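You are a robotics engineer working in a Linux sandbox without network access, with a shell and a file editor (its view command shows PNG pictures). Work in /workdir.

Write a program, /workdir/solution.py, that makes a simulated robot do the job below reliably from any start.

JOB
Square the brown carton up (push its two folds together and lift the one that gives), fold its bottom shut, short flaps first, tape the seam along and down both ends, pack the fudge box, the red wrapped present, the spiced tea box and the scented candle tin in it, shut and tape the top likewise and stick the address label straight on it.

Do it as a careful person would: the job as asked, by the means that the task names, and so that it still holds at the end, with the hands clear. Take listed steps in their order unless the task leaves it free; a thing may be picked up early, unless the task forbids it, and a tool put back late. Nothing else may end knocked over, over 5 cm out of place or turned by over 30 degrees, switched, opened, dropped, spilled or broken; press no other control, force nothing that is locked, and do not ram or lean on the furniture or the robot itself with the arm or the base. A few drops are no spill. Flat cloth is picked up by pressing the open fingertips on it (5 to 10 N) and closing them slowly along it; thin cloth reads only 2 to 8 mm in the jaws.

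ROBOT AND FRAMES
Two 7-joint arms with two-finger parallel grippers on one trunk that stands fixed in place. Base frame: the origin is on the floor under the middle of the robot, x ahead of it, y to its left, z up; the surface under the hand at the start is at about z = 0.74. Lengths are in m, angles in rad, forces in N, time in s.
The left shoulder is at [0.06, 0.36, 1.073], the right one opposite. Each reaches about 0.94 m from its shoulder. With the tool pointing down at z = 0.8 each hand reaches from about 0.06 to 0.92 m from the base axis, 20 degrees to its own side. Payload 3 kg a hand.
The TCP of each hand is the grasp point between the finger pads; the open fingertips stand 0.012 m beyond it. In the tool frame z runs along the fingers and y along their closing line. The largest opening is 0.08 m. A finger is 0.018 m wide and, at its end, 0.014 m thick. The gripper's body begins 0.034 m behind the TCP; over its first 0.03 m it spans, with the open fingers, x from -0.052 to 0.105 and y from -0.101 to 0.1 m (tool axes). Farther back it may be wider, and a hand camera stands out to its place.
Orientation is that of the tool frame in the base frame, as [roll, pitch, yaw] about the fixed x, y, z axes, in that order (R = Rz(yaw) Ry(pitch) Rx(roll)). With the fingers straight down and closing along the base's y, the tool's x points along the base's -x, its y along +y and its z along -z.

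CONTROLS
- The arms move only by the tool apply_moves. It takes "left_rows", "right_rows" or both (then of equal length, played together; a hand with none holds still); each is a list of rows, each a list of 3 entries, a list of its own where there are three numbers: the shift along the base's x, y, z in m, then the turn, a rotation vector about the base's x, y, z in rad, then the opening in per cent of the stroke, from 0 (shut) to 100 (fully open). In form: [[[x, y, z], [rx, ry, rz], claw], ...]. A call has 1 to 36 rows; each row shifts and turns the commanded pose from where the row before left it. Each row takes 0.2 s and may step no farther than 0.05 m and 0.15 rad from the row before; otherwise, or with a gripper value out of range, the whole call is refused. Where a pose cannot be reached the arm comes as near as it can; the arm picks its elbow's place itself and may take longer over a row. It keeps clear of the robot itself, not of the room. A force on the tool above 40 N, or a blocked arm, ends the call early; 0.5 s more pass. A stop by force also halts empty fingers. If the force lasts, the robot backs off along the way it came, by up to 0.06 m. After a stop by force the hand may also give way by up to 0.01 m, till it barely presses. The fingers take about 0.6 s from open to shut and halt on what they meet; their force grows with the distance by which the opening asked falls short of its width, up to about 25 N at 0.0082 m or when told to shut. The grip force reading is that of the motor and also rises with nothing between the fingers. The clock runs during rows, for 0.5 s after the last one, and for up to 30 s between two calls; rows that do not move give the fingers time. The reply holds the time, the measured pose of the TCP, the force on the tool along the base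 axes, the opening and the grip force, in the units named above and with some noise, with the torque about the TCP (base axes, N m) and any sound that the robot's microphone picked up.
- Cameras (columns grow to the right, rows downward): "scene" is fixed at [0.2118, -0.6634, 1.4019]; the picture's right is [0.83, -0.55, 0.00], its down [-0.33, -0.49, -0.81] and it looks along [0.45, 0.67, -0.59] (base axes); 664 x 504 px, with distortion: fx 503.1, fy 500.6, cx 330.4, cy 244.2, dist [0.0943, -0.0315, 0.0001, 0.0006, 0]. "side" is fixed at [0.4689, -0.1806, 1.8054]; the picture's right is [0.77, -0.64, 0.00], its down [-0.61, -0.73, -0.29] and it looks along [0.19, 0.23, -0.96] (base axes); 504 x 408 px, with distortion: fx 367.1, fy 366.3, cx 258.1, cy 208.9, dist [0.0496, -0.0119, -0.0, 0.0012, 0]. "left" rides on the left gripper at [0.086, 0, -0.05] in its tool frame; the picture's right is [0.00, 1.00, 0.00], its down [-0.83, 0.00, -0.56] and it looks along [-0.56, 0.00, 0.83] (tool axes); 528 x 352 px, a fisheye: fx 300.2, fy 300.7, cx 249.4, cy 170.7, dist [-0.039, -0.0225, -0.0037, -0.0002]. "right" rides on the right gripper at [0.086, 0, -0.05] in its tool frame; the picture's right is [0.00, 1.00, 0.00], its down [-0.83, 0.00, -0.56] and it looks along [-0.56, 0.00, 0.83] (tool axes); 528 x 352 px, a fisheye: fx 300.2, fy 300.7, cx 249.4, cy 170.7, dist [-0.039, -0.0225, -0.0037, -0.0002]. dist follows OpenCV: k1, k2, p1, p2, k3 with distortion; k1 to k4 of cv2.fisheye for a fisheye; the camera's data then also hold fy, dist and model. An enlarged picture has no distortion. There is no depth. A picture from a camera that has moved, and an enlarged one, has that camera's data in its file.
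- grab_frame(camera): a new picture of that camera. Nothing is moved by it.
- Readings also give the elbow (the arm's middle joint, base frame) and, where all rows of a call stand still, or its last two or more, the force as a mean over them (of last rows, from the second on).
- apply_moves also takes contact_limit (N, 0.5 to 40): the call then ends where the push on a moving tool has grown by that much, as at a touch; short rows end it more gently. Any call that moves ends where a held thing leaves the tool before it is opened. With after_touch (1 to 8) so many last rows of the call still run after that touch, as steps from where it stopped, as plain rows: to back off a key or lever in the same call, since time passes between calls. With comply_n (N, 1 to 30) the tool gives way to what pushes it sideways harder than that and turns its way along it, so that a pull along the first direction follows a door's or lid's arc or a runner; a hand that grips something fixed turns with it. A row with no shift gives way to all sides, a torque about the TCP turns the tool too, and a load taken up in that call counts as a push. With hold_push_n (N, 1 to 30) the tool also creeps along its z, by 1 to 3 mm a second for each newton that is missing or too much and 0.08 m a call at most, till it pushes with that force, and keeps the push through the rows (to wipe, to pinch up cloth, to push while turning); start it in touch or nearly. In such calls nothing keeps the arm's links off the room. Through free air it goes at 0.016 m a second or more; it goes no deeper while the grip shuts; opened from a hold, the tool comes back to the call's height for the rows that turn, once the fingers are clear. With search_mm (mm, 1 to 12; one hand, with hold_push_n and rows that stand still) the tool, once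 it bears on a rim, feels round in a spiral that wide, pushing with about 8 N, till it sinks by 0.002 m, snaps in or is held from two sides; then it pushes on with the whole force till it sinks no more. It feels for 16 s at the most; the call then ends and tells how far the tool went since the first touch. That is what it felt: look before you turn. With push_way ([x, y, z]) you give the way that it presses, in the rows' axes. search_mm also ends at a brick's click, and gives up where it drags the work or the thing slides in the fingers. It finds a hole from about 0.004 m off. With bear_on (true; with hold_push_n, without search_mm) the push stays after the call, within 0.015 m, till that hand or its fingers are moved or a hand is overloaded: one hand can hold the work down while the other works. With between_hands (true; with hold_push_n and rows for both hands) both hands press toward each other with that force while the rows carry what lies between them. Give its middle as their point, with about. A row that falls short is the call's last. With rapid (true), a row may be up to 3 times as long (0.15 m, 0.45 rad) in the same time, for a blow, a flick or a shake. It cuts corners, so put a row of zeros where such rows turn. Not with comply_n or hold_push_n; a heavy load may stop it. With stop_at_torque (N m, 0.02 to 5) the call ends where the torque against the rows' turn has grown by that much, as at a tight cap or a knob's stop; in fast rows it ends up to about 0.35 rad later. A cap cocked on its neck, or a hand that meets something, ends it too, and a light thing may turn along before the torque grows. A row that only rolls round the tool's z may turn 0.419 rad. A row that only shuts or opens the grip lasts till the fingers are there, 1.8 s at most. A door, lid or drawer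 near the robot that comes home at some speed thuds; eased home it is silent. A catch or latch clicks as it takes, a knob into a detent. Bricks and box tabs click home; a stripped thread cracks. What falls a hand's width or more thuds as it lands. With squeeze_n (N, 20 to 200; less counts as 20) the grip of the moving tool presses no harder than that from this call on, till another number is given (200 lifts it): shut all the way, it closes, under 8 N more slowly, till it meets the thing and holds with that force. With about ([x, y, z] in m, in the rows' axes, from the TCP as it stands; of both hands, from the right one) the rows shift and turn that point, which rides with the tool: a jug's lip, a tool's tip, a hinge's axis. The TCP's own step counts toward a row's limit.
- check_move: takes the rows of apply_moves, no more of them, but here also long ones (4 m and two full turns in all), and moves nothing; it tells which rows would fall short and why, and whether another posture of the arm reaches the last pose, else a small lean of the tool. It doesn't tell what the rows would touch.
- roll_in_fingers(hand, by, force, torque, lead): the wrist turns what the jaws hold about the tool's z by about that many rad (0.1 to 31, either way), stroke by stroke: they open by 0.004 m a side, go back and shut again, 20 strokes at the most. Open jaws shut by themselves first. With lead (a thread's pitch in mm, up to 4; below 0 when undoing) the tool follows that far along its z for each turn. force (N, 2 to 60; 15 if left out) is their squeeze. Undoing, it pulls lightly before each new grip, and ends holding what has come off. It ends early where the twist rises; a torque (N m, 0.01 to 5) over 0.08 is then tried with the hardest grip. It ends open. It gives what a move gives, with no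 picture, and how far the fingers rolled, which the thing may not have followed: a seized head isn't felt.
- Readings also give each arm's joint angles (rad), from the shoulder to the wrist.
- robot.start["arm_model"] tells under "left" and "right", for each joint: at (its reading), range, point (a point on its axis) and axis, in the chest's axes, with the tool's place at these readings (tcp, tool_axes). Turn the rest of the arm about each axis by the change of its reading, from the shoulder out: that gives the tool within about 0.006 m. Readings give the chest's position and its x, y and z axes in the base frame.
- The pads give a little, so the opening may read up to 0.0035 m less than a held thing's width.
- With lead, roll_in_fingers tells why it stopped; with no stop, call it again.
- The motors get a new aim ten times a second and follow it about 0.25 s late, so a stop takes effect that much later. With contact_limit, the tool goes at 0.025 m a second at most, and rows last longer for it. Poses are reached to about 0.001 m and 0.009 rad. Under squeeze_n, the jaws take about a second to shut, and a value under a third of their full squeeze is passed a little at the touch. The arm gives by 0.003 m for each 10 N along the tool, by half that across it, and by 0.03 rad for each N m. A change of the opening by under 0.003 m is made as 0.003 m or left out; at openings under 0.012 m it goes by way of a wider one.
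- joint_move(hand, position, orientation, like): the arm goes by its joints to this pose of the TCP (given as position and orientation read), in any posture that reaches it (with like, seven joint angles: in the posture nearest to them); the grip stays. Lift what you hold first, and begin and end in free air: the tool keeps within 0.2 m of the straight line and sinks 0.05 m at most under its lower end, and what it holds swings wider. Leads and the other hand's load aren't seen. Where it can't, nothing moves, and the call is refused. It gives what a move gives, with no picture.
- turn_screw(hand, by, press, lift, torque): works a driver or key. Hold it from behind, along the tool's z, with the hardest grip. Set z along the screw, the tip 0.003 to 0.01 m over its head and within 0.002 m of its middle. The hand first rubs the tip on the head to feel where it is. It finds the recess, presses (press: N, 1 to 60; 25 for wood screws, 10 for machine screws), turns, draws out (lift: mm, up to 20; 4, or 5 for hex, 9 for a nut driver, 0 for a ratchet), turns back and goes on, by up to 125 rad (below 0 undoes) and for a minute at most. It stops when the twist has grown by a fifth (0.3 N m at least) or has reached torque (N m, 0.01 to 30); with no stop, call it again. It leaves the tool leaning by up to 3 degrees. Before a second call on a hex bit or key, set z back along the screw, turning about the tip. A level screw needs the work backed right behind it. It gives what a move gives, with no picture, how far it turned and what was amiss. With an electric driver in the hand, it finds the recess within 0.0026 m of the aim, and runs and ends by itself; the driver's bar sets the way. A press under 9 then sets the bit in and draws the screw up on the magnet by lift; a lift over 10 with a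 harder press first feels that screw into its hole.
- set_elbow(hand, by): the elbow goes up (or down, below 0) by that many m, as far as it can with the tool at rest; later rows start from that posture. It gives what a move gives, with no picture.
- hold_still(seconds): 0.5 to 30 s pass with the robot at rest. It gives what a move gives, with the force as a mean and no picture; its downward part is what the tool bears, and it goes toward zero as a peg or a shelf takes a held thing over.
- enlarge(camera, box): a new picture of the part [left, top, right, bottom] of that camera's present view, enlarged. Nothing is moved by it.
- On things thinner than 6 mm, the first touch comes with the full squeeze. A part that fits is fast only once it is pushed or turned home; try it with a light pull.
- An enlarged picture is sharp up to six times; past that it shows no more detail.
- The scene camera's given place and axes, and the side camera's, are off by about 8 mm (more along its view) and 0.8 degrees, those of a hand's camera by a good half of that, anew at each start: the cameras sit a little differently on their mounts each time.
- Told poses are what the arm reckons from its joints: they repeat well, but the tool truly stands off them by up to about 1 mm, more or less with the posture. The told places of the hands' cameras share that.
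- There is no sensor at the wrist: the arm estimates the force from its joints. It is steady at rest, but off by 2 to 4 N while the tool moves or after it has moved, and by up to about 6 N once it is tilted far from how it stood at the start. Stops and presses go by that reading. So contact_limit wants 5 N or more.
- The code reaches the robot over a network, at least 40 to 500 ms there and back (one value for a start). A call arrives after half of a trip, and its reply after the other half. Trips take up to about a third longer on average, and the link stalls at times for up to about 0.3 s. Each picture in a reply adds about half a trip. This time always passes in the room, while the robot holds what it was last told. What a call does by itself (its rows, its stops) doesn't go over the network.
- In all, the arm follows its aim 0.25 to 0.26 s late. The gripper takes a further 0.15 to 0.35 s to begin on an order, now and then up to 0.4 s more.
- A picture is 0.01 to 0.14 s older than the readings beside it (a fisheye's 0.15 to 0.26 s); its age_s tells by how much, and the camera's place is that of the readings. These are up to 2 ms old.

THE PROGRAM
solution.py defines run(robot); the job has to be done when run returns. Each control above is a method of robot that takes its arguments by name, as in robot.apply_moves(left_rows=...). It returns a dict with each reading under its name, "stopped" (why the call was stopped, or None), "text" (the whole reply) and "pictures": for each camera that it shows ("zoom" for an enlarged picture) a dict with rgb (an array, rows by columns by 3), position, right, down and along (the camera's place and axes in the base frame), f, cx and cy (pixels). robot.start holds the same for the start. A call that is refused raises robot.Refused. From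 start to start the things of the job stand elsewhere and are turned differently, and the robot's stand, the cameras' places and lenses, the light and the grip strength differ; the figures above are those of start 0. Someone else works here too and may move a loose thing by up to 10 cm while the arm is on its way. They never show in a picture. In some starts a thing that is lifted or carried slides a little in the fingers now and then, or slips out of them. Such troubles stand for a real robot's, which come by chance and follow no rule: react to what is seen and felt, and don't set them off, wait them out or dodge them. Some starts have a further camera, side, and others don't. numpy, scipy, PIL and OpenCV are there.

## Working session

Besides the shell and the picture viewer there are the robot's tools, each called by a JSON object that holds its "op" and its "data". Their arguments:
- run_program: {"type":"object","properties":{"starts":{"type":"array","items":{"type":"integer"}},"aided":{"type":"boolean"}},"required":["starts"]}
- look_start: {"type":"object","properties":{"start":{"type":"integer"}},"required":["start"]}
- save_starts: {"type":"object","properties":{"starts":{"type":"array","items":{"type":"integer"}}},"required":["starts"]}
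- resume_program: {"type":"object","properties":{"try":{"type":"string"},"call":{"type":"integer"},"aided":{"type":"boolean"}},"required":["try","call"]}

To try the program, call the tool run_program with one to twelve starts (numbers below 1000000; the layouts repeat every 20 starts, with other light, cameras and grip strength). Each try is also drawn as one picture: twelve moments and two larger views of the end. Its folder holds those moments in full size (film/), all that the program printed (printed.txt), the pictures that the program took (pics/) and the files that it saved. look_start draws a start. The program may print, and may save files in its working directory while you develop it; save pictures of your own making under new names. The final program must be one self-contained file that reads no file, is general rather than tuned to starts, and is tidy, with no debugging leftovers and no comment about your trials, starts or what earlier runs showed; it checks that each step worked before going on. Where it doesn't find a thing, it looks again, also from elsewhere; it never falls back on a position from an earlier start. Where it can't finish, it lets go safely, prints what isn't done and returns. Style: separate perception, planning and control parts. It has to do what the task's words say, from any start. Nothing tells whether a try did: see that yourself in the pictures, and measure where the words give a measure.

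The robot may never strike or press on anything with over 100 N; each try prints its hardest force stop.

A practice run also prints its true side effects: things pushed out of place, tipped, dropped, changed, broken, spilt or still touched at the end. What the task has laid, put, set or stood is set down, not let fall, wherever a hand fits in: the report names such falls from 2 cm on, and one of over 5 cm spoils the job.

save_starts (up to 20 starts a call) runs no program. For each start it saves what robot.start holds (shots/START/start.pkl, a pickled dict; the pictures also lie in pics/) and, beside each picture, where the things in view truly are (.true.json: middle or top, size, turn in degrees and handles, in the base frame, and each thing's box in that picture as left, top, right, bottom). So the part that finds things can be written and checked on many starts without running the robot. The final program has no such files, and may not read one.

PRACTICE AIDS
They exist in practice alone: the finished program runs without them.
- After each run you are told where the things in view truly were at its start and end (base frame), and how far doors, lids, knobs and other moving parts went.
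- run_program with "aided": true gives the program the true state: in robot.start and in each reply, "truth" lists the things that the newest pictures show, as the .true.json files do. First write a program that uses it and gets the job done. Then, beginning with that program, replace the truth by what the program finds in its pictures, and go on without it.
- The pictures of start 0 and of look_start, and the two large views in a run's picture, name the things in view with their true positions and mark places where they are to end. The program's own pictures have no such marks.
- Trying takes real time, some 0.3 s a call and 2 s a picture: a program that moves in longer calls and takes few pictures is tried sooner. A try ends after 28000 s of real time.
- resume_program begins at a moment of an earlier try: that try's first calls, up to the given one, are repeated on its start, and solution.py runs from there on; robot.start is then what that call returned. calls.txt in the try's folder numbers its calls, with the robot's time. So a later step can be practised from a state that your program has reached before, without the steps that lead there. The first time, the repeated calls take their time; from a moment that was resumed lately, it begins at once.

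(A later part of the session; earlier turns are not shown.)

View /workdir/view/a.png

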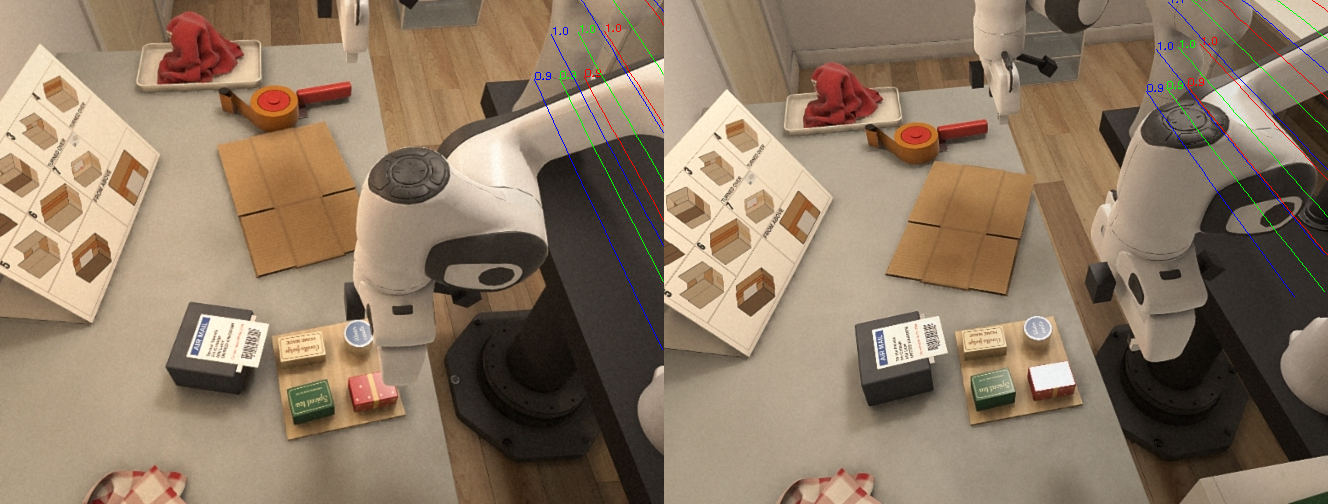

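```bash
mkdir -p /workdir/src; cd /workdir; cat > src/10_base.py <<'E'
"""Sets up a flat carton, tapes its bottom, packs it, tapes its top and labels it.

Parts: geometry and dimensions, perception (pictures to poses), planning (poses to
hand paths), control (paths to robot calls) and the job, which checks every step.
Lengths are in metres and angles in degrees unless they are named otherwise.
"""
from collections import namedtuple

import cv2
import numpy as np
from scipy import ndimage
from scipy.optimize import least_squares
from scipy.spatial.transform import Rotation

# ======================================================================== geometry

X, Y, Z = np.eye(3)
HANDS = ('left', 'right')
SIDE = {'left': 1, 'right': -1}

Pose = namedtuple('Pose', 'p R grip', defaults=(None, None, None))


def unit(v):
    v = np.asarray(v, float)
    return v / np.linalg.norm(v)


def sin(deg):
    return np.sin(np.radians(deg))


def cos(deg):
    return np.cos(np.radians(deg))


def heading(deg):
    return np.array([cos(deg), sin(deg), 0.0])


def wrap(angle, period=360, about=0):
    return (angle - about + period / 2) % period - period / 2 + about


def rot(axis, deg):
    return Rotation.from_rotvec(unit(axis) * np.radians(deg)).as_matrix()


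def rotvec(R):
    return Rotation.from_matrix(R).as_rotvec()


def tool_axes(fingers, camera_side):
    """The tool frame with its z along `fingers` and its x towards `camera_side`."""
    z = unit(fingers)
    x = unit(camera_side - np.dot(camera_side, z) * z)
    return np.column_stack([x, np.cross(z, x), z])


def shifted(pose, by):
    return pose._replace(p=pose.p + by)


DOWN = tool_axes(-Z, -X)

# ====================================================================== dimensions

TABLE = 0.74
TIP = 0.012                                # fingertips beyond the TCP
STROKE = 0.08
CAMERA_AT = np.array([0.086, 0, -0.05])    # hand camera in the tool frame
CAMERA_TILT = 34.3

HALF_LONG, HALF_SHORT = 0.1118, 0.0768     # carton middle to the middle of its walls
WALL, FLAP, BOARD = 0.101, 0.075, 0.0035
SHORT_DROP = 0.004                         # the short flaps hinge lower than the long ones
RIM_ON_FLAPS = TABLE + FLAP + WALL + 0.0005
RIM_ON_BOTTOM = TABLE + WALL + 0.0015

GUN_HEIGHT = 0.769                         # mid-plane of the lying tape gun
GUN_GRIP = np.array([-0.042, -0.017, 0])   # in the gun's frame
GUN_ROLLER = np.array([0.141, -0.050, 0])
HANDLE_WIDTH = 0.022

LABEL_SIZE = (0.114, 0.076)
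LABEL_HEIGHT = 0.815
MAT_TOP = TABLE + 0.006

Item = namedtuple('Item', 'name length width height round')
FUDGE = Item('fudge box', 0.075, 0.044, 0.030, False)
PRESENT = Item('red wrapped present', 0.070, 0.046, 0.034, False)
TEA = Item('spiced tea box', 0.066, 0.046, 0.038, False)
CANDLE = Item('scented candle tin', 0.052, 0.052, 0.037, True)
ITEMS = (FUDGE, PRESENT, TEA, CANDLE)


class Place:
    """A point with a level heading: u points along the heading and v to its left."""

    def __init__(self, p, yaw):
        self.p, self.yaw = np.asarray(p, float), float(yaw)
        self.u, self.v = heading(yaw), heading(yaw + 90)

    def at(self, along=0.0, across=0.0, up=0.0):
        return self.p + along * self.u + across * self.v + up * Z

    def local(self, point):
        d = np.asarray(point) - self.p
        return np.stack([d @ self.u, d @ self.v, d @ Z], -1)


class Carton(Place):
    """A standing carton: p is the middle of its upper rim and u runs along the seam.

    The upper flaps are 'near', 'far' (short) and 'left', 'right' (long). A flap's angle
    is 0 upright, 90 shut and below 0 when it is spread outwards."""

    def __init__(self, p, yaw, shear=0.0, flaps=None):
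        super().__init__(p, yaw)
        self.shear, self.flaps = shear, flaps or {}

    def hinge(self, flap):
        """The middle of a flap's hinge and the level direction into the carton."""
        return {'left': (self.at(0, HALF_SHORT), -self.v),
                'right': (self.at(0, -HALF_SHORT), self.v),
                'near': (self.at(-HALF_LONG, 0, -SHORT_DROP), self.u),
                'far': (self.at(HALF_LONG, 0, -SHORT_DROP), -self.u)}[flap]

E
cat > src/30_plan.py <<'E'
# ======================================================================== planning

FLAT_PLACE = Place((0.57, -0.105, TABLE), 0)    # clear of the mat and the tape gun
WORK_PLACE = Place((0.58, -0.09, TABLE), -8)
TRAVEL_HEIGHT = 1.08


def look_pose(target, distance, bearing, tilt=26):
    """A hand whose camera sees `target` above the fingers, looking along `bearing`."""
    sight = sin(tilt) * heading(bearing) - cos(tilt) * Z
    R = rot(Z, bearing) @ rot(Y, 26 - tilt) @ DOWN
    return Pose(np.asarray(target) - distance * sight - R @ CAMERA_AT, R, 100)


def carton_looks(middle, distance=0.36):
    return {hand: look_pose(middle, distance, -65 * SIDE[hand], 34) for hand in HANDS}


def park_pose(hand):
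    return Pose(np.array([0.5, -0.04 + 0.36 * SIDE[hand], TRAVEL_HEIGHT]), rot(Z, -45 * SIDE[hand]) @ DOWN)


def drag_poses(flat, lift=0.0):
    """Both hands' fingertips pressed on the flat carton, whose folds run along u."""
    return {hand: Pose(flat.at(0, 0.01 + 0.11 * SIDE[hand], 0.0192 + lift),
                       tool_axes(-Z, SIDE[hand] * flat.v), 70) for hand in HANDS}


# opening angle, rise of the left fold, squeeze, lean of the left and of the right hand
SQUARING = ((0, 0, .012, -10, 2), (1, 1, .012, -10, 2), (2, 2, .012, -10, 2), (4, 4, .012, -10, 2),
            (8, 8, .012, -10, 2), (15, 12, .008, -5, 2), (25, 15, .003, 0, 5), (40, 16, 0, 10, 10),
            (60, 24, 0, 20, 20), (75, 30, 0, 35, 30), (90, 34, 0, 45, 35))
FOLD_HOLD = 0.012    # the folds are held this far from their middle, towards the bottom flaps


def fold_poses(flat, opened, rise, squeeze, left_lean, right_lean):
    """The fingers' sides against the two folds while the carton rocks on the crease between them."""
    crease = flat.at(-FOLD_HOLD, -0.035)
    fall = opened - rise
    contact = {'left': crease + (0.22 * cos(rise) + 0.001 - squeeze) * flat.v + (0.0055 + 0.22 * sin(rise)) * Z,
               'right': crease - (0.15 * cos(fall) - squeeze) * flat.v + (0.005 + 0.15 * sin(fall)) * Z}
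    poses = {}
    for hand, lean, depth in (('left', left_lean, 0.006), ('right', right_lean, 0.0045)):
        R = rot(flat.u, -SIDE[hand] * lean) @ tool_axes(-Z, SIDE[hand] * flat.v)
        poses[hand] = Pose(contact[hand] - R @ [-0.009, 0, TIP - depth], R, 48)
    return poses


def upending(flat):
    """Hand poses that lift the opened carton and stand it on its top flaps, and its middle then."""
    held = fold_poses(flat, *SQUARING[-1])
    axis = flat.at(-FOLD_HOLD, -0.006, 0.129)
    standing = TABLE + FLAP + WALL / 2 + FOLD_HOLD - axis[2]
    path = []
    for turn, rise in ((0, 0.045), (30, 0.055), (60, 0.05), (90, 0.035), (90, standing)):
        Q = rot(flat.v, turn)
        path.append({hand: Pose(axis + Q @ (pose.p - axis) + rise * Z - 0.008 * SIDE[hand] * flat.v, Q @ pose.R)
                     for hand, pose in held.items()})
    return path, axis


def flap_pinch(carton):
    return Pose(carton.at(0, HALF_SHORT, 0.062), tool_axes(-Z, -carton.u), 45)


def flap_touch(carton, flap, angle, outside, lean, along=0.0, gap=0.0, grip=70):
    """Fingers that lean outwards and touch a flap near its edge, from outside or from inside."""
    hinge, inward = carton.hinge(flap)
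    side = 1 if outside else -1
    reach = sin(angle) * inward + cos(angle) * Z
    face = sin(angle) * Z - cos(angle) * inward
    shaft = cos(lean) * Z - sin(lean) * inward
    out = -cos(lean) * inward - sin(lean) * Z
    if side * (angle + lean) < 0:
        tip = hinge + FLAP * reach + side * (0.0108 + gap) * out - 0.018 * shaft
    else:
        tip = hinge + (FLAP - 0.018) * reach + side * (0.0108 + gap) * face
    return Pose(tip + 0.004 * shaft + along * carton.u, tool_axes(-shaft, out), grip)


def angles_between(start, end, step=12):
    return np.linspace(start, end, int(abs(end - start) / step) + 2)


def flap_sweep(carton, flap, start, end, outside, lean, **options):
    return [flap_touch(carton, flap, a, outside, lean, **options) for a in angles_between(start, end)]


def crease_press(carton, flap, angle):
    """Fingertips that press a short flap past shut, so that it springs back less."""
    hinge, inward = carton.hinge(flap)
    depth = 0.024
    corner = hinge + (depth + 0.002) / np.tan(np.radians(angle - 90)) * inward - depth * Z
    R = tool_axes(-cos(8) * Z + sin(8) * inward, -inward)
    return Pose(corner - R @ [0.009, 0, TIP], R, 70)


def short_flap_hold(carton):
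    """The gripper's body lies across both short flaps, leaving room for the right flap."""
    return Pose(carton.at(0, 0.036, -0.040), tool_axes(-Z, carton.v), 0)


HOLD_AT = -0.082    # where along the seam the left hand holds the long flaps down


def left_flap_push(carton, angle, gap=0.0):
    """Shut fingers behind the left flap, turned so that they can open across the seam afterwards."""
    hinge, inward = carton.hinge('left')
    lean = np.interp(angle, [-60, 20], [22, 0])
    reach = sin(angle) * inward + cos(angle) * Z
    face = sin(angle) * Z - cos(angle) * inward
    shaft = cos(lean) * Z - sin(lean) * inward
    out = -cos(lean) * inward - sin(lean) * Z
    if angle < -lean:
        tip = hinge + FLAP * reach + (0.016 + gap) * out - 0.016 * shaft
    else:
        tip = hinge + (FLAP - 0.018) * reach + 0.0058 * face + 0.010 * out
    return Pose(tip + 0.008 * shaft + HOLD_AT * carton.u, tool_axes(-shaft, -carton.u), 0)


def seam_hold(carton, lift, grip):
    return Pose(carton.at(HOLD_AT, 0, BOARD / 2 + TIP + lift), tool_axes(-Z, -carton.u), grip)


def side_hold(carton, lift):
    """Fingertips on the left flap, with the hand leaning out of the tape gun's way."""
    shaft = cos(40) * Z + sin(40) * carton.v
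    return Pose(carton.at(0, 0.058, 0.002 + lift) + TIP * shaft, tool_axes(-shaft, carton.v), 60)


def gun_grasp(gun):
    return Pose(gun.at(*GUN_GRIP), rot(Z, gun.yaw) @ DOWN, 55)


def gun_pose(carton, along, up, pitch, across=0.0):
    """The hand that holds the gun's roller at a point of the seam's plane, nose down by `pitch`."""
    axes = rot(Z, carton.yaw) @ rot(Y, pitch) @ rot(X, 90)
    return Pose(carton.at(along, across, up) + axes @ (GUN_GRIP - GUN_ROLLER), axes @ DOWN)


def gun_path(carton, marks, step):
    path = []
    for a, b in zip(np.array(marks[:-1]), np.array(marks[1:])):
        n = int(np.ceil(max(np.hypot(*(b - a)[:2]) / step, abs(b[2] - a[2]) / 4, 1)))
        path += [gun_pose(carton, *(a + (b - a) * k / n)) for k in range(1, n + 1)]
    return path


# the roller's way as (along the seam, above the rim, pitch of the gun)
TAPE_READY = (0.140, -0.045, 100)
TAPE_START = [TAPE_READY, (0.128, -0.045, 100), (0.119, -0.045, 100)]
TAPE_UP = [TAPE_START[-1], (0.121, -0.035, 100), (0.121, -0.002, 100), (0.120, 0.007, 100),
           (0.115, 0.013, 100), (0.106, 0.014, 97), (0.095, 0.012, 95), (0.03, 0.012, 95)]
TAPE_ALONG = [TAPE_UP[-1], (-0.06, 0.012, 85), (-0.105, 0.013, 60)]
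TAPE_DOWN = [TAPE_ALONG[-1], (-0.117, 0.011, 50), (-0.124, 0.003, 40), (-0.124, -0.01, 35), (-0.124, -0.074, 35)]
TAPE_CUT = [TAPE_DOWN[-1], (-0.124, -0.074, 51), (-0.127, -0.074, 58)]
TAPE_LEAVE = [TAPE_CUT[-1], (-0.16, -0.07, 58)]


def clamp_poses(carton, height, pitch, roll, gap):
    """Level hands whose fingertips face each other on the long walls, rolled about their common axis."""
    poses = {}
    for hand in HANDS:
        out = SIDE[hand] * carton.v
        R = rot(np.cross(out, Z), pitch) @ rot(carton.v, -roll) @ tool_axes(-out, Z)
        touch = np.array([*carton.p[:2], height]) + (HALF_SHORT + BOARD / 2 + gap) * out
        poses[hand] = Pose(touch + (0.004 + 0.005 * sin(pitch)) * out - 0.008 * R[:, 2], R, 80)
    return poses


# Where an item goes: the hand's place along and across the seam, its lean along the seam (to
# pass the short wall), its lean from the camera's side and how far off its middle the item is held.
Slot = namedtuple('Slot', 'along across lean tilt off_middle')
SLOTS = {FUDGE: Slot(0.057, -0.004, 20, 9, 0), PRESENT: Slot(-0.057, -0.004, -20, 9, 0),
         TEA: Slot(0, -0.006, 0, 8, 0.018), CANDLE: Slot(0, 0.042, 0, 20, 0)}
GRASP_DEPTH = 0.001    # of the TCP below an item's top


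def item_grasp(item, place):
    """`place` is the middle of the item's top; the camera looks along u."""
    slot = SLOTS[item]
    R = rot(place.v, slot.tilt) @ tool_axes(-Z, -place.u)
    return Pose(place.at(-slot.off_middle, 0, -GRASP_DEPTH), R, 100 * (item.width + 0.026) / STROKE)


def item_release(item, carton):
    slot = SLOTS[item]
    R = rot(carton.v, -slot.lean) @ rot(carton.u, slot.tilt) @ tool_axes(-Z, carton.v)
    hang = (item.height - GRASP_DEPTH) * cos(slot.lean) + item.width / 2 * abs(sin(slot.lean))
    height = max(TABLE + 0.009 + hang, 0.793 if slot.lean else 0)
    return Pose(np.array([*carton.at(slot.along, slot.across)[:2], height]), R)


LABEL_BITE = 0.010    # how far in from its end the label is pinched


def label_hand(place, along, up, pitch, grip=None):
    """Fingertips at a point over the label's middle line, closing across the label's face."""
    fingers = cos(pitch) * place.u - sin(pitch) * Z
    return Pose(place.at(along, 0, up) - TIP * fingers, tool_axes(fingers, place.v), grip)


def label_press(place, along, lift, lean, grip):
    shaft = cos(lean) * Z + sin(lean) * place.u
    return Pose(place.at(along, 0, lift + 0.009 * abs(sin(lean))) + TIP * shaft,
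                tool_axes(-shaft, place.u if lean > 0 else -place.u), grip)


def label_place(carton):
    return Place(carton.at(0, 0.035, BOARD / 2), carton.yaw)

E
cat > src/40_control.py <<'E'
# ========================================================================= control


class Trouble(Exception):
    """A step did not work."""


def swing_and_twist(hand, R):
    """Splits a hand's orientation into its lean and its turn, within the wrist's range."""
    axis = np.cross(-Z, R[:, 2])
    lean = np.arctan2(np.linalg.norm(axis), -R[2, 2])
    swing = axis * lean / max(np.linalg.norm(axis), 1e-9)
    x = Rotation.from_rotvec(-swing).apply(R[:, 0])
    return swing, wrap(np.degrees(np.arctan2(-x[1], -x[0])), about=-70 * SIDE[hand])


class Arms:
    """Plays paths of absolute hand poses and keeps the newest readings."""

    def __init__(self, robot):
        self.robot = robot
        self.reading = dict(robot.start)
        self.aim = {hand: self.measured(hand)._replace(grip=min(100, 100 * self.opening(hand) / STROKE))
                    for hand in HANDS}
        self.heard = ''

    def measured(self, hand):
        R = Rotation.from_euler('xyz', self.reading[hand + '_orientation']).as_matrix()
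        return Pose(np.array(self.reading[hand + '_position'], float), R)

    def opening(self, hand):
        return self.reading[hand + '_opening']

    def force(self, hand):
        return np.array(self.reading[hand + '_force'], float)

    def adopt_measured(self, hand):
        self.aim[hand] = self.measured(hand)._replace(grip=self.aim[hand].grip)

    def move(self, left=None, right=None, step=0.04, turn=0.13, wait=0, may_stop=False, **options):
        """Takes a pose or a list of poses for each hand; parts of a pose that are None stay as they are.

        Returns whether the whole path was played; raises Trouble if not, unless `may_stop`."""
        paths = {hand: [path] if isinstance(path, Pose) else list(path)
                 for hand, path in zip(HANDS, (left, right)) if path is not None}
        rows, ends = self._rows(paths, step, turn, wait)
        for first in range(0, len(next(iter(rows.values()))), 36):
            batch = {hand + '_rows': rows[hand][first:first + 36] for hand in rows}
            reply = self.robot.apply_moves(**batch, **options)
            self.reading.update(reply)
            self.heard += ''.join(line for line in reply['text'].splitlines() if 'heard' in line)
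            if reply['stopped'] or 'out of reach' in reply['text']:
                for hand in rows:
                    self.aim[hand] = self.measured(hand)._replace(grip=batch[hand + '_rows'][-1][2])
                if may_stop:
                    return False
                raise Trouble('a move was stopped: %s' % (reply['stopped'] or 'out of reach'))
        self.aim.update(ends)
        return True

    def _rows(self, paths, step, turn, wait):
        rows = {hand: [] for hand in paths}
        at = {hand: self.aim[hand] for hand in paths}
        for i in range(max(map(len, paths.values()))):
            legs = {}
            for hand, path in paths.items():
                goal = Pose(*(old if new is None else new for old, new in zip(at[hand], path[min(i, len(path) - 1)])))
                legs[hand] = goal.p - at[hand].p, rotvec(goal.R @ at[hand].R.T), float(goal.grip)
                at[hand] = goal
            n = max(1, *(int(np.ceil(max(np.linalg.norm(shift) / step, np.linalg.norm(spin) / turn) - 1e-6))
                         for shift, spin, _ in legs.values()))
            for hand, (shift, spin, grip) in legs.items():
                rows[hand] += [[(shift / n).tolist(), (spin / n).tolist(), grip]] * n
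        for hand in paths:
            rows[hand] += [[[0, 0, 0], [0, 0, 0], float(at[hand].grip)]] * wait
        return rows, at

    def move_both(self, path, **options):
        """Plays a list of {hand: pose}."""
        return self.move(**{hand: [poses[hand] for poses in path] for hand in HANDS}, **options)

    def shift(self, by, hands=HANDS, **options):
        return self.move(**{hand: shifted(self.aim[hand], by) for hand in hands}, **options)

    def grip(self, hand, opening, **options):
        self.move(**{hand: Pose(grip=opening)}, wait=2, **options)

    def bear_down(self, hand, force, rows=8):
        """Presses down with `force`, which lasts till that hand is moved."""
        self.move(**{hand: Pose()}, wait=rows, hold_push_n=force, bear_on=True, push_way=[0, 0, -1])
        self.adopt_measured(hand)

    def travel(self, left=None, right=None, height=TRAVEL_HEIGHT, wait=0, **options):
        """Through free air: up to `height`, across with the wrist turning its feasible way, and down."""
        goals = {hand: goal for hand, goal in zip(HANDS, (left, right)) if goal is not None}
        paths = {}
        for hand, goal in goals.items():
            start = self.aim[hand]
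            a, b = (np.array([*pose.p[:2], max(pose.p[2], height)]) for pose in (start, goal))
            (swing_a, twist_a), (swing_b, twist_b) = (swing_and_twist(hand, pose.R) for pose in (start, goal))
            paths[hand] = [Pose(a)]
            for t in (0.25, 0.5, 0.75, 1):
                lean = Rotation.from_rotvec(swing_a + t * (swing_b - swing_a)).as_matrix()
                paths[hand].append(Pose(a + t * (b - a), lean @ rot(Z, twist_a + t * (twist_b - twist_a)) @ DOWN,
                                        goal.grip))
            paths[hand].append(goal)
        self.move(**paths, step=0.048, turn=0.145, wait=wait, **options)
        self.true_up(*goals)

    def true_up(self, *hands):
        """In free air: takes out what presses and stops have left between the aim and the real pose."""
        goals = {}
        for hand in hands:
            aim, real = self.aim[hand], self.measured(hand)
            if np.linalg.norm(aim.p - real.p) > 0.0018 or np.linalg.norm(rotvec(aim.R @ real.R.T)) > 0.016:
                goals[hand] = aim
                self.adopt_measured(hand)
        if goals:
            self.move(**goals)

    def picture(self, hand):
        return self.robot.grab_frame(camera=hand)['pictures'][hand]

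E
cat > src/50_job.py <<'E'
# ============================================================================= job

GENTLE, FIRM = 20, 200    # squeeze of the jaws in N


class Job:
    def __init__(self, robot):
        self.arms = Arms(robot)
        self.eyes = Eyes(self.arms)
        self.carton = None

    def look(self, **poses):
        self.arms.travel(**poses, wait=1)
        return [self.eyes.view(hand) for hand in poses]

    # ------------------------------------------------------------------ setting up

    def find_flat(self, near):
        views = self.look(**carton_looks(near.p, 0.42))
        return self.eyes.flat_carton(views, near)

    def lay_out(self):
        flat = self.find_flat(Place((0.63, -0.14, TABLE), 0))
        arms = self.arms
        arms.travel(**drag_poses(flat, 0.02), height=0.9)
        arms.move(**drag_poses(flat), step=0.008, wait=1)
        way = [Place(flat.p + t * (FLAT_PLACE.p - flat.p), flat.yaw + t * (FLAT_PLACE.yaw - flat.yaw))
               for t in np.linspace(0.2, 1, 5)]
        arms.move_both([drag_poses(place) for place in way], step=0.012, turn=0.06)
        self.flat = self.find_flat(FLAT_PLACE)

    def square_up(self):
        arms, flat = self.arms, self.flat
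        ready = fold_poses(flat, 0, 0, -0.006, *SQUARING[0][3:])
        arms.travel(**{hand: shifted(pose, 0.02 * Z) for hand, pose in ready.items()}, height=0.9)
        arms.move(**ready, step=0.008)
        for stages in (SQUARING[:1], SQUARING[1:3], SQUARING[3:5], SQUARING[5:]):
            arms.move_both([fold_poses(flat, *stage) for stage in stages], step=0.006, turn=0.06)
        path, middle = upending(flat)
        arms.move_both(path, step=0.01, turn=0.06)
        standing = path[-1]
        arms.move_both([{hand: shifted(standing[hand], -inward * SIDE[hand] * flat.v) for hand in HANDS}
                        for inward in (0.061, -0.018)], step=0.008)
        arms.shift(0.24 * Z)
        self.carton = Carton((*middle[:2], RIM_ON_FLAPS), flat.yaw + 56)

    def find_carton(self, state):
        views = self.look(**carton_looks(self.carton.p))
        self.carton = self.eyes.carton(views, self.carton, state)
        return self.carton

    def bring_to_work_place(self):
        arms, carton = self.arms, self.find_carton('open')
        goal = Carton((*WORK_PLACE.p[:2], carton.p[2]), WORK_PLACE.yaw)
        take, put = flap_pinch(carton), flap_pinch(goal)._replace(grip=None)
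        arms.travel(left=shifted(take, 0.04 * Z), right=park_pose('right'))
        arms.move(left=take, step=0.015)
        arms.grip('left', 0, squeeze_n=GENTLE)
        arms.move(left=[shifted(take._replace(grip=None), 0.02 * Z), shifted(put, 0.02 * Z), put], step=0.015, turn=0.08)
        arms.grip('left', 45)
        self.carton = goal

    # ----------------------------------------------------------------------- flaps

    def spread(self, flaps):
        """`flaps` gives each hand one of two opposite flaps, so that their pushes cancel."""
        arms, carton = self.arms, self.carton
        inside = {hand: flap_touch(carton, flap, 0, False, 18, gap=0.008) for hand, flap in flaps.items()}
        arms.travel(**{hand: shifted(pose, 0.04 * Z) for hand, pose in inside.items()})
        arms.move(**{hand: [inside[hand]] + flap_sweep(carton, flap, 0, -130, False, 18)
                     + flap_sweep(carton, flap, -118, -50, False, 18, gap=0.003) for hand, flap in flaps.items()})

    def fold_short_flaps(self, start):
        arms, carton = self.arms, self.carton
        flaps = {'left': 'near', 'right': 'far'}
        behind = {hand: flap_touch(carton, flap, start, True, 22, gap=0.015) for hand, flap in flaps.items()}
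        arms.travel(**{hand: shifted(pose, 0.05 * Z) for hand, pose in behind.items()})
        arms.move(**{hand: [behind[hand]] + flap_sweep(carton, flap, start, 70, True, 22)
                     + [crease_press(carton, flap, 130)] for hand, flap in flaps.items()}, step=0.015, wait=1)
        arms.move(**{hand: flap_touch(carton, flap, 40, True, 22) for hand, flap in flaps.items()}, step=0.02)

    def fold_long_flaps(self):
        """Ends with the left hand holding both flaps down."""
        arms, carton = self.arms, self.carton
        hold = short_flap_hold(carton)
        push = dict(outside=True, along=0.075, grip=0)
        behind = flap_touch(carton, 'right', -88, lean=25, gap=0.015, **push)
        arms.travel(left=shifted(hold, 0.09 * Z), right=shifted(behind, 0.08 * Z))
        arms.move(left=hold, right=behind, step=0.012)
        arms.move(right=flap_sweep(carton, 'right', -88, 50, lean=25, **push))
        arms.move(left=shifted(hold, 0.10 * Z + 0.015 * carton.v), step=0.02)
        shut = shifted(flap_touch(carton, 'right', 90, lean=35, **push), -0.004 * Z)
        behind = left_flap_push(carton, -88, gap=0.015)
        arms.move(left=shifted(behind, 0.10 * Z), right=flap_touch(carton, 'right', 60, lean=30, **push))
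        arms.move(left=behind, right=[flap_touch(carton, 'right', 76, lean=35, **push), shut], step=0.02)
        arms.move(left=[left_flap_push(carton, a) for a in angles_between(-88, 88)] + [seam_hold(carton, 0.0005, 0)])
        arms.grip('left', 90)
        arms.move(left=seam_hold(carton, -0.003, 90), step=0.005)
        arms.shift(0.06 * Z - 0.03 * carton.v, ['right'])
        arms.bear_down('left', 16)

    # ------------------------------------------------------------------------ tape

    def take_gun(self):
        arms = self.arms
        views = self.look(right=look_pose((0.66, -0.42, GUN_HEIGHT), 0.32, 0))
        self.gun = self.eyes.gun(views)
        grasp = gun_grasp(self.gun)
        arms.travel(right=shifted(grasp, 0.04 * Z), height=0.9)
        arms.move(right=grasp, step=0.01)
        arms.grip('right', 0, squeeze_n=FIRM)
        arms.shift(0.2 * Z, ['right'], step=0.02)

    def put_gun_back(self):
        arms, grasp = self.arms, gun_grasp(self.gun)._replace(grip=None)
        arms.travel(right=shifted(grasp, 0.025 * Z), height=self.carton.p[2] + 0.22)
        arms.move(right=shifted(grasp, 0.001 * Z), step=0.005)
        arms.grip('right', 60)

    def tape(self):
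        arms, carton = self.arms, self.carton
        arms.move(right=[gun_pose(carton, 0.16, 0.03, 100, -0.12), gun_pose(carton, 0.15, -0.03, 100)])
        arms.move(right=gun_pose(carton, *TAPE_READY), step=0.01)
        arms.true_up('right')
        arms.move(right=gun_path(carton, TAPE_START, 0.003), wait=3)
        arms.move(right=gun_path(carton, TAPE_UP, 0.005))
        arms.move(left=[shifted(arms.aim['left'], 0.035 * Z), side_hold(carton, 0.035)])
        arms.true_up('left')
        arms.move(left=side_hold(carton, 0.005), step=0.012)
        arms.bear_down('left', 14, rows=10)
        arms.move(right=gun_path(carton, TAPE_ALONG, 0.008) + gun_path(carton, TAPE_DOWN, 0.005))
        arms.move(right=gun_path(carton, TAPE_CUT, 0.005), wait=2)
        arms.move(right=gun_path(carton, TAPE_LEAVE, 0.01))
        arms.travel(left=park_pose('left'))

    def shut_and_tape(self, short_flaps_at):
        self.fold_short_flaps(short_flaps_at)
        self.find_carton('folding')
        self.fold_long_flaps()
        self.take_gun()
        self.tape()
        self.put_gun_back()
        self.find_carton('shut')

    def close_bottom(self):
        self.find_carton('open')
        self.spread({'left': 'left', 'right': 'right'})
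        self.shut_and_tape(0)

    def turn_over(self):
        arms, carton = self.arms, self.carton
        low, air, high, squeeze = 0.8265, 0.94, 0.8355, -0.004
        arms.travel(**clamp_poses(carton, low + 0.13, 12, 0, 0.04))
        arms.move(**clamp_poses(carton, low, 12, 0, 0.015))
        arms.move(**clamp_poses(carton, low, 12, 0, squeeze), step=0.005, wait=2)
        arms.move_both([clamp_poses(carton, low + 0.02, 12, 0, squeeze), clamp_poses(carton, air, 0, 0, squeeze)],
                       step=0.02, turn=0.08)
        arms.move_both([clamp_poses(carton, air, 0, roll, squeeze) for roll in (60, 120, 180)])
        arms.move(**clamp_poses(carton, high + 0.02, 14, 180, squeeze), step=0.02, turn=0.08)
        arms.move(**clamp_poses(carton, high, 14, 180, squeeze), step=0.004)
        arms.move(**clamp_poses(carton, high, 14, 180, 0.015), step=0.008)
        arms.move(**clamp_poses(carton, high + 0.15, 14, 180, 0.04))
        self.carton = Carton((*carton.p[:2], RIM_ON_BOTTOM), carton.yaw)

    # --------------------------------------------------------------------- packing

    def open_top(self):
        self.find_carton('open')
        self.spread({'left': 'left', 'right': 'right'})
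        self.spread({'left': 'near', 'right': 'far'})
        self.find_carton('spread')

    def pack(self, item):
        arms = self.arms
        views = self.look(left=look_pose((0.58, 0.25, MAT_TOP + 0.03), 0.28, 0), right=park_pose('right'))
        place = self.eyes.item(views[:1], item)
        arms.travel(left=shifted(item_grasp(item, place), 0.07 * Z), height=0.9, wait=1)
        place = self.eyes.item([self.eyes.view('left')], item, place)
        grasp = item_grasp(item, place)
        arms.move(left=[shifted(grasp, 0.03 * Z), grasp], step=0.012)
        arms.grip('left', 0, squeeze_n=GENTLE)
        release = item_release(item, self.carton)
        above = shifted(release, 0.13 * Z)
        arms.shift(0.04 * Z, ['left'], step=0.015)
        arms.travel(left=above, height=above.p[2], wait=1)
        self.eyes.view('left')
        arms.move(left=shifted(release, 0.06 * Z), step=0.025)
        arms.move(left=release, step=0.008)
        arms.grip('left', 100 * (item.width + 0.008) / STROKE)
        arms.move(left=[shifted(release, 0.02 * Z), above], step=0.02, wait=1)
        self.eyes.view('left')

    def close_top(self):
        self.find_carton('spread')
        self.shut_and_tape(-88)

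    # ----------------------------------------------------------------------- label

    def stick_label(self):
        arms = self.arms
        views = self.look(left=look_pose((0.75, 0.21, LABEL_HEIGHT), 0.22, 0), right=park_pose('right'))
        label = self.eyes.label(views[:1])
        end = -LABEL_SIZE[0] / 2
        arms.travel(left=label_hand(label, end - 0.03, 0.02, 35, 40), height=0.95, wait=1)
        self.eyes.view('left')
        arms.move(left=[label_hand(label, end - 0.02, 0, 35), label_hand(label, end + LABEL_BITE, 0, 35)], step=0.01)
        arms.grip('left', 0, squeeze_n=FIRM)
        arms.move(left=[label_hand(label, end + 0.004, 0.015, 35), label_hand(label, end - 0.02, 0.05, 35)], step=0.006)
        place = label_place(self.carton)
        arms.travel(left=label_hand(place, -0.025, 0.11, 35), height=0.96, wait=1)
        self.eyes.view('left')
        arms.move(left=[label_hand(place, *mark) for mark in
                        ((-0.021, 0.08, 35), (-0.029, 0.06, 35), (-0.042, 0.035, 40), (-0.044, 0.022, 42))], step=0.005)
        arms.travel(right=shifted(label_press(place, 0.04, 0.06, 22, 0), 0.03 * place.u), height=1.0)
        arms.move(right=[label_press(place, 0.04, 0.01, 22, 0), label_press(place, 0.04, -0.0035, 22, 0)], step=0.008)
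        arms.grip('left', 12)
        arms.move(left=[label_hand(place, -0.058, 0.020, 42), label_hand(place, -0.07, 0.022, 42)], step=0.003)
        arms.move(left=label_hand(place, -0.11, 0.07, 42))
        arms.travel(left=park_pose('left'))
        arms.shift(0.03 * Z, ['right'])
        arms.travel(right=park_pose('right'))
        path = []
        for along in np.linspace(0.046, -0.046, 5):
            path += [label_press(place, along, lift, 0, 45) for lift in (0.008, -0.003, -0.003, 0.008)]
        arms.travel(left=path[0], height=0.95)
        arms.move(left=path, step=0.008)
        self.find_carton('shut')

    def steps(self):
        return [('lay the carton out', self.lay_out), ('square the carton up', self.square_up),
                ('carry', self.bring_to_work_place),
                ('shut and tape the bottom', self.close_bottom), ('turn the carton over', self.turn_over),
                ('open the top', self.open_top),
                *(('pack the ' + item.name, lambda item=item: self.pack(item)) for item in ITEMS),
                ('shut and tape the top', self.close_top), ('stick the label on', self.stick_label)]

E
cat > src/80_truth.py <<'E'
class Eyes:
    def __init__(s, arms): s.arms = arms
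    def view(s, hand): return s.arms.picture(hand)
    def flat_carton(s, views, near): return true_flat()
    def carton(s, views, near, state): return true_carton(near)
    def gun(s, views):
        t = TRUTH['red tape gun']; return Place([*t['centre'][:2], GUN_HEIGHT], t['yaw'])
    def item(s, views, item, near=None):
        t = TRUTH[item.name]; return Place(np.array(t['centre']) + item.height / 2 * Z, 0 if item.round else wrap(t['yaw'], 180))
    def label(s, views):
        t = TRUTH['address label']; return Place(t['centre'], t['yaw'] + 90)
E
cat > src/90_dev.py <<'E'
import sys, time, traceback
np.set_printoptions(precision=4, suppress=True, linewidth=200)
_LOG = open('log.txt', 'w'); TRUTH = {}; FRESH = {}
def log(*a): print(*a, file=_LOG, flush=True)
def true_flat():
    t = TRUTH['brown carton']; return Place([*(np.array(t['centre']) + 0.075 * heading(t['yaw']))[:2], TABLE], t['yaw'] + 90)
def true_wall():
    w = [(180 - t['now'] if 'back' in n else t['now']) for n, t in FRESH.items() if n.endswith('wall') and 'now' in t]
    return w[0] if w else 90
def true_carton(near):
    t = TRUTH['brown carton']; c = np.array(t['centre']); sg = 1 if c[2] > 0.83 else -1; w = true_wall(); yaw = t['yaw']
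    m = c + HALF_SHORT * heading(yaw + sg * w)
    if 'brown carton back wall' in FRESH: m = (c + FRESH['brown carton back wall']['centre']) / 2
    if 'brown carton left wall' in FRESH and 'brown carton right wall' in FRESH:
        d = np.array(FRESH['brown carton right wall']['centre']) - FRESH['brown carton left wall']['centre']; yaw = np.degrees(np.arctan2(d[1], d[0]))
    return Carton([*m[:2], RIM_ON_FLAPS if sg > 0 else RIM_ON_BOTTOM], wrap(yaw, 180, near.yaw), sg * (w - 90))
def state():
    o = []; c = FRESH.get('brown carton')
    if c: o.append('C%s y%s t%s' % (c['centre'], c['yaw'], c['tilt']))
    o += sorted('%s=%.0f' % (''.join(w[0] for w in n.split()[2:-1]) + ('W' if n.endswith('wall') else ''), t['now']) for n, t in FRESH.items() if n.startswith('brown carton ') and 'now' in t)
    o += ['%s%s y%s t%s' % (n.split()[-1][:3] if 'gun' in n or 'label' in n else n[:5], t['centre'], t['yaw'], t['tilt']) for n, t in FRESH.items() if n in WATCH]
    return ' '.join(o)
WATCH = set()
class Spy:
    def __init__(s, r, n0=0): s.r = r; s.start = r.start; s.Refused = r.Refused; s.n = n0; s.note(r.start)
    def note(s, reply):
        if reply.get('truth') is not None:
            FRESH.clear(); FRESH.update({t['name']: t for t in reply['truth']}); TRUTH.update(FRESH)
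    def __getattr__(s, name):
        def call(**kw):
            reply = getattr(s.r, name)(**kw); s.n += 1; s.note(reply)
            f = sys._getframe(1); who = []
            while f:
                if isinstance(f.f_locals.get('self'), Job): who.append('%s:%d' % (f.f_code.co_name, f.f_lineno))
                f = f.f_back
            extra = [l for l in reply['text'].split('\n') if not l.startswith(('time', 'left_', 'right_', 'chest', 'left joints', 'right joints', 'stops so far'))]
            if name == 'apply_moves':
                hs = ' '.join('%s%s o%.1f' % (h[0].upper(), np.round(reply[h + '_force']).astype(int).tolist(), reply[h + '_opening'] * 1000) for h in HANDS)
                log(s.n, 't%.0f' % reply['time'], who[0] if who else '', hs, '|', state(), *(['!!', reply['stopped']] if reply['stopped'] else []), *[e[:200] for e in extra])
            else: log(s.n, name, kw.get('camera', ''), who[:2], state())
            return reply
        return call
def run(robot):
    job = Job(Spy(robot, CALL0)); steps = job.steps()
    try: main(job, steps)
    except Exception: log(traceback.format_exc()); print(traceback.format_exc().splitlines()[-1])
def play(job, steps, a=0, b=99):
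    for i, (name, f) in list(enumerate(steps))[a:b]:
        log('=====', i, name); WATCH.clear()
        WATCH.update([name[9:]] if name.startswith('pack') else ['address label'] if 'label' in name else ['red tape gun']); f()
CALL0 = 0
def main(job, steps): play(job, steps)
E
cat > tools/b.sh <<'E'
#!/bin/bash
# b.sh [extra files] : truth-based dev build
cd /workdir; cat src/10_base.py src/30_plan.py src/40_control.py src/50_job.py src/80_truth.py src/90_dev.py "$@" > solution.py; python3 -m py_compile solution.py
E
chmod +x tools/b.sh; tools/b.sh
```

```text
(no output)
```

{"op": "run_program", "data": {"starts": [0], "aided": true}}

```text
start 0: the program ran to its end; ended at 45 s after 17 calls; force stops 1, the hardest at 43 N; side effects: parcel is still touched; parcel right is still touched; parcel back is still touched; parcel left is still touched; picture: runs/041_start0/film.png
truly, at the start (base frame, m): brown carton middle [0.653, -0.055, 0.742], turned -70.0 degrees; fudge box middle [0.62, 0.207, 0.761], turned -6.0 degrees; brown carton inside top [0.611, -0.07, 0.818], turned -70.0 degrees; red wrapped present middle [0.528, 0.307, 0.763], turned -4.0 degrees; spiced tea box middle [0.628, 0.299, 0.765], turned -1.0 degrees; scented candle tin middle [0.522, 0.213, 0.764], turned -94.0 degrees; address label middle [0.736, 0.219, 0.815], turned -101.0 degrees; brown carton back bottom flap middle [0.622, -0.226, 0.751], turned to 0.0 degrees (shut 90.0, open 0.0); brown carton front bottom flap middle [0.57, -0.086, 0.742], turned to 0.0 degrees (shut 90.0, open 0.0); brown carton right bottom flap middle [0.638, -0.258, 0.744], turned to -0.0 degrees (shut 90.0, open 0.0); brown carton left bottom flap middle [0.561, -0.052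, 0.748], turned to 0.0 degrees (shut 90.0, open 0.0); plywood mat middle [0.575, 0.256, 0.743], turned -94.0 degrees; brown carton back wall middle [0.705, -0.195, 0.751], turned to 178.0 degrees (shut 90.0, open 0.0); brown carton right wall middle [0.718, -0.228, 0.744], turned to 2.0 degrees (shut 90.0, open 0.0); brown carton left wall middle [0.641, -0.022, 0.748], turned to 2.0 degrees (shut 90.0, open 0.0); red tape gun middle [0.648, -0.417, 0.769], turned 10.0 degrees
truly, at the end (base frame, m): brown carton middle [0.49, -0.092, 0.866], turned -135.0 degrees; fudge box middle [0.62, 0.207, 0.761], turned -6.0 degrees; brown carton inside top [0.545, -0.146, 0.911], turned -135.0 degrees; red wrapped present middle [0.528, 0.307, 0.763], turned -4.0 degrees; spiced tea box middle [0.628, 0.299, 0.765], turned -1.0 degrees; scented candle tin middle [0.522, 0.213, 0.764], turned -94.0 degrees; address label middle [0.736, 0.219, 0.815], turned -101.0 degrees; brown carton left wall middle [0.644, -0.013, 0.866], turned to 135.0 degrees (shut 90.0, open 0.0); brown carton right wall middle [0.489, -0.173, 0.866], turned to 135.0 degrees (shut 90.0, open 0.0); brown carton left bottom flap middle [0.644, -0.013, 0.951], turned to -0.0 degrees (shut 90.0, open 0.0); brown carton right bottom flap middle [0.489, -0.173, 0.951], turned to 0.1 degrees (shut 90.0, open 0.0); brown carton back wall middle [0.643, -0.093, 0.866], turned to 45.0 degrees (shut 90.0, open 0.0); brown carton left top flap middle [0.644, -0.013, 0.782], turned to -0.0 degrees (shut 90.0, open 0.0); brown carton right top flap middle [0.489, -0.173, 0.782], turned to 0.2 degrees (shut 90.0, open 0.0); brown carton back bottom flap middle [0.643, -0.093, 0.955], turned to -0.0 degrees (shut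 90.0, open 0.0); brown carton front bottom flap middle [0.49, -0.092, 0.955], turned to 0.0 degrees (shut 90.0, open 0.0)
truly, parts that move: brown carton back bottom flap turns from 90 (shut) to 0 (open) degrees: 0 at the start, 0 to 0 on the way, -0 at the end; brown carton front bottom flap turns from 90 (shut) to 0 (open) degrees: 0 at the start, 0 to 0 on the way, 0 at the end; brown carton right bottom flap turns from 90 (shut) to 0 (open) degrees: -0 at the start, -0 to 0.1 on the way, 0.1 at the end; brown carton left bottom flap turns from 90 (shut) to 0 (open) degrees: 0 at the start, 0 to 0 on the way, -0 at the end; brown carton back wall turns from 90 (shut) to 0 (open) degrees: 178 at the start, 45 to 178 on the way, 45 at the end; brown carton right wall turns from 90 (shut) to 0 (open) degrees: 2 at the start, 2 to 135 on the way, 135 at the end; brown carton left wall turns from 90 (shut) to 0 (open) degrees: 2 at the start, 2 to 135 on the way, 135 at the end; brown carton left top flap turns from 90 (shut) to 0 (open) degrees: 0 at the start, 0 to 0 on the way, -0 at the end
<run_path>.Trouble: a move was stopped: stopped in row 9 (right hand): the force on the tool passed its limit at 43 N (the readings are from after the stop); the commanded pose is now the measured one
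```

```bash
cd /workdir; cat $(find runs/041_start0 -name log.txt) | cut -c1-260 | head -30
```

```text
===== 0 lay the carton out
1 t3 look:475 L[0, 1, 0] o80.0 R[-1, 1, 2] o80.0 | C[0.653, -0.055, 0.742] y-70.0 t0 bW=178 bb=0 fb=0 lW=2 lb=0 lt=0 rW=2 rb=-0 gun[0.648, -0.417, 0.769] y10.0 t0
2 grab_frame left ['look:476', 'find_flat:481'] C[0.653, -0.055, 0.742] y-70.0 t0 bW=178 bb=0 fb=0 lW=2 lb=0 lt=0 rW=2 rb=-0 gun[0.648, -0.417, 0.769] y10.0 t0
3 grab_frame right ['look:476', 'find_flat:481'] C[0.653, -0.055, 0.742] y-70.0 t0 bW=178 bb=0 fb=0 lW=2 lb=0 lt=0 rW=2 rb=-0 gun[0.648, -0.417, 0.769] y10.0 t0
4 t8 lay_out:487 L[1, 1, 1] o56.1 R[0, -1, 0] o56.1 | C[0.653, -0.055, 0.742] y-70.0 t0 bW=178 bb=0 bt=0 ft=0 lW=2 lb=0 lt=0 rW=2 rb=-0
5 t9 lay_out:488 L[-2, 2, 8] o56.1 R[-3, -1, 12] o56.5 | C[0.653, -0.055, 0.742] y-69.0 t0 bW=178 bb=0 bt=0 ft=0 lW=2 lb=0 lt=0 rW=2 rb=-0
6 t13 lay_out:491 L[2, 1, 6] o55.6 R[3, -3, 10] o55.2 | C[0.579, -0.031, 0.742] y-90.0 t0 bW=178 bb=0 bt=0 fb=0 lW=2 lb=0 lt=0 rW=2 rb=-0
7 t17 look:475 L[0, 1, 0] o80.0 R[0, 0, 1] o80.0 | C[0.578, -0.031, 0.742] y-90.0 t0 bW=178 bb=0 bt=0 fb=0 lW=2 lb=0 lt=0 rW=2 rb=-0
8 grab_frame left ['look:476', 'find_flat:481'] C[0.578, -0.031, 0.742] y-90.0 t0 bW=178 bb=0 bt=0 fb=0 lW=2 lb=0 lt=0 rW=2 rb=-0
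9 grab_frame right ['look:476', 'find_flat:481'] C[0.578, -0.031, 0.742] y-90.0 t0 bW=178 bb=0 bt=0 fb=0 lW=2 lb=0 lt=0 rW=2 rb=-0
===== 1 square the carton up
10 t21 square_up:497 L[-1, 0, 2] o38.6 R[-1, 0, 0] o38.4 | C[0.578, -0.031, 0.742] y-90.0 t0 bW=178 bb=0 fb=0 lW=2 lb=0 lt=0 rW=2 rb=-0 gun[0.648, -0.417, 0.769] y10.0 t0
11 t22 square_up:498 L[-1, 2, 3] o38.4 R[0, 0, 3] o38.6 | C[0.578, -0.031, 0.742] y-90.0 t0 bW=178 bb=0 fb=0 lW=2 lb=0 lt=0 rW=2 rb=-0 gun[0.648, -0.417, 0.769] y10.0 t0
12 t24 square_up:500 L[0, 25, 10] o38.4 R[-1, -26, 4] o38.4 | C[0.578, -0.031, 0.742] y-90.0 t0 bW=178 bb=0 fb=0 lW=2 lb=0 lt=0 rW=2 rb=-0 gun[0.648, -0.417, 0.769] y10.0 t0
13 t25 square_up:500 L[0, 25, 0] o38.4 R[-1, -25, 3] o38.4 | C[0.578, -0.03, 0.743] y-90.0 t0 bW=178 bb=0 fb=0 lW=2 lb=0 lt=0 rW=2 rb=-0 gun[0.648, -0.417, 0.769] y10.0 t0
14 t27 square_up:500 L[-1, 26, 2] o38.4 R[-1, -25, 3] o38.4 | C[0.579, -0.031, 0.755] y-90.0 t7 bW=171 bb=-0 fb=0 lW=9 lb=-0 lt=-0 rW=9 rb=-0 gun[0.648, -0.417, 0.769] y10.0 t0
15 t34 square_up:500 L[1, 1, 2] o38.6 R[-2, -3, 1] o38.4 | C[0.577, -0.062, 0.819] y-90.0 t23 bW=98 bb=-0 bt=-0 fb=0 lW=82 lb=-0 lt=-0 rW=82 rb=-0
16 t42 square_up:502 L[4, 1, 9] o39.1 R[0, -3, 1] o38.4 | C[0.52, -0.071, 0.866] y-113.0 t90 bW=92 bb=-0 fb=0 ft=0 lW=88 lb=-0 lt=-0 rW=88 rb=0
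17 t44 square_up:504 L[5, 1, 5] o38.4 R[-1, -4, 3] o38.4 | C[0.49, -0.092, 0.866] y-135.0 t90 bW=45 bb=-0 bt=2 fb=0 lW=135 lb=-0 lt=-0 rW=135 rb=0 !! stopped in row 9 (right hand): the force on the tool passed its limit at 43 N (the readings are from after the
Traceback (most recent call last):
  File "solution.py", line 754, in run
    try: main(job, steps)
         ~~~~^^^^^^^^^^^^
  File "solution.py", line 761, in main
    def main(job, steps): play(job, steps)
                          ~~~~^^^^^^^^^^^^
  File "solution.py", line 759, in play
    WATCH.update([name[9:]] if name.startswith('pack') else ['address label'] if 'label' in name else ['red tape gun']); f()
                                                                                                                         ~^^
  File "solution.py", line 504, in square_up
```

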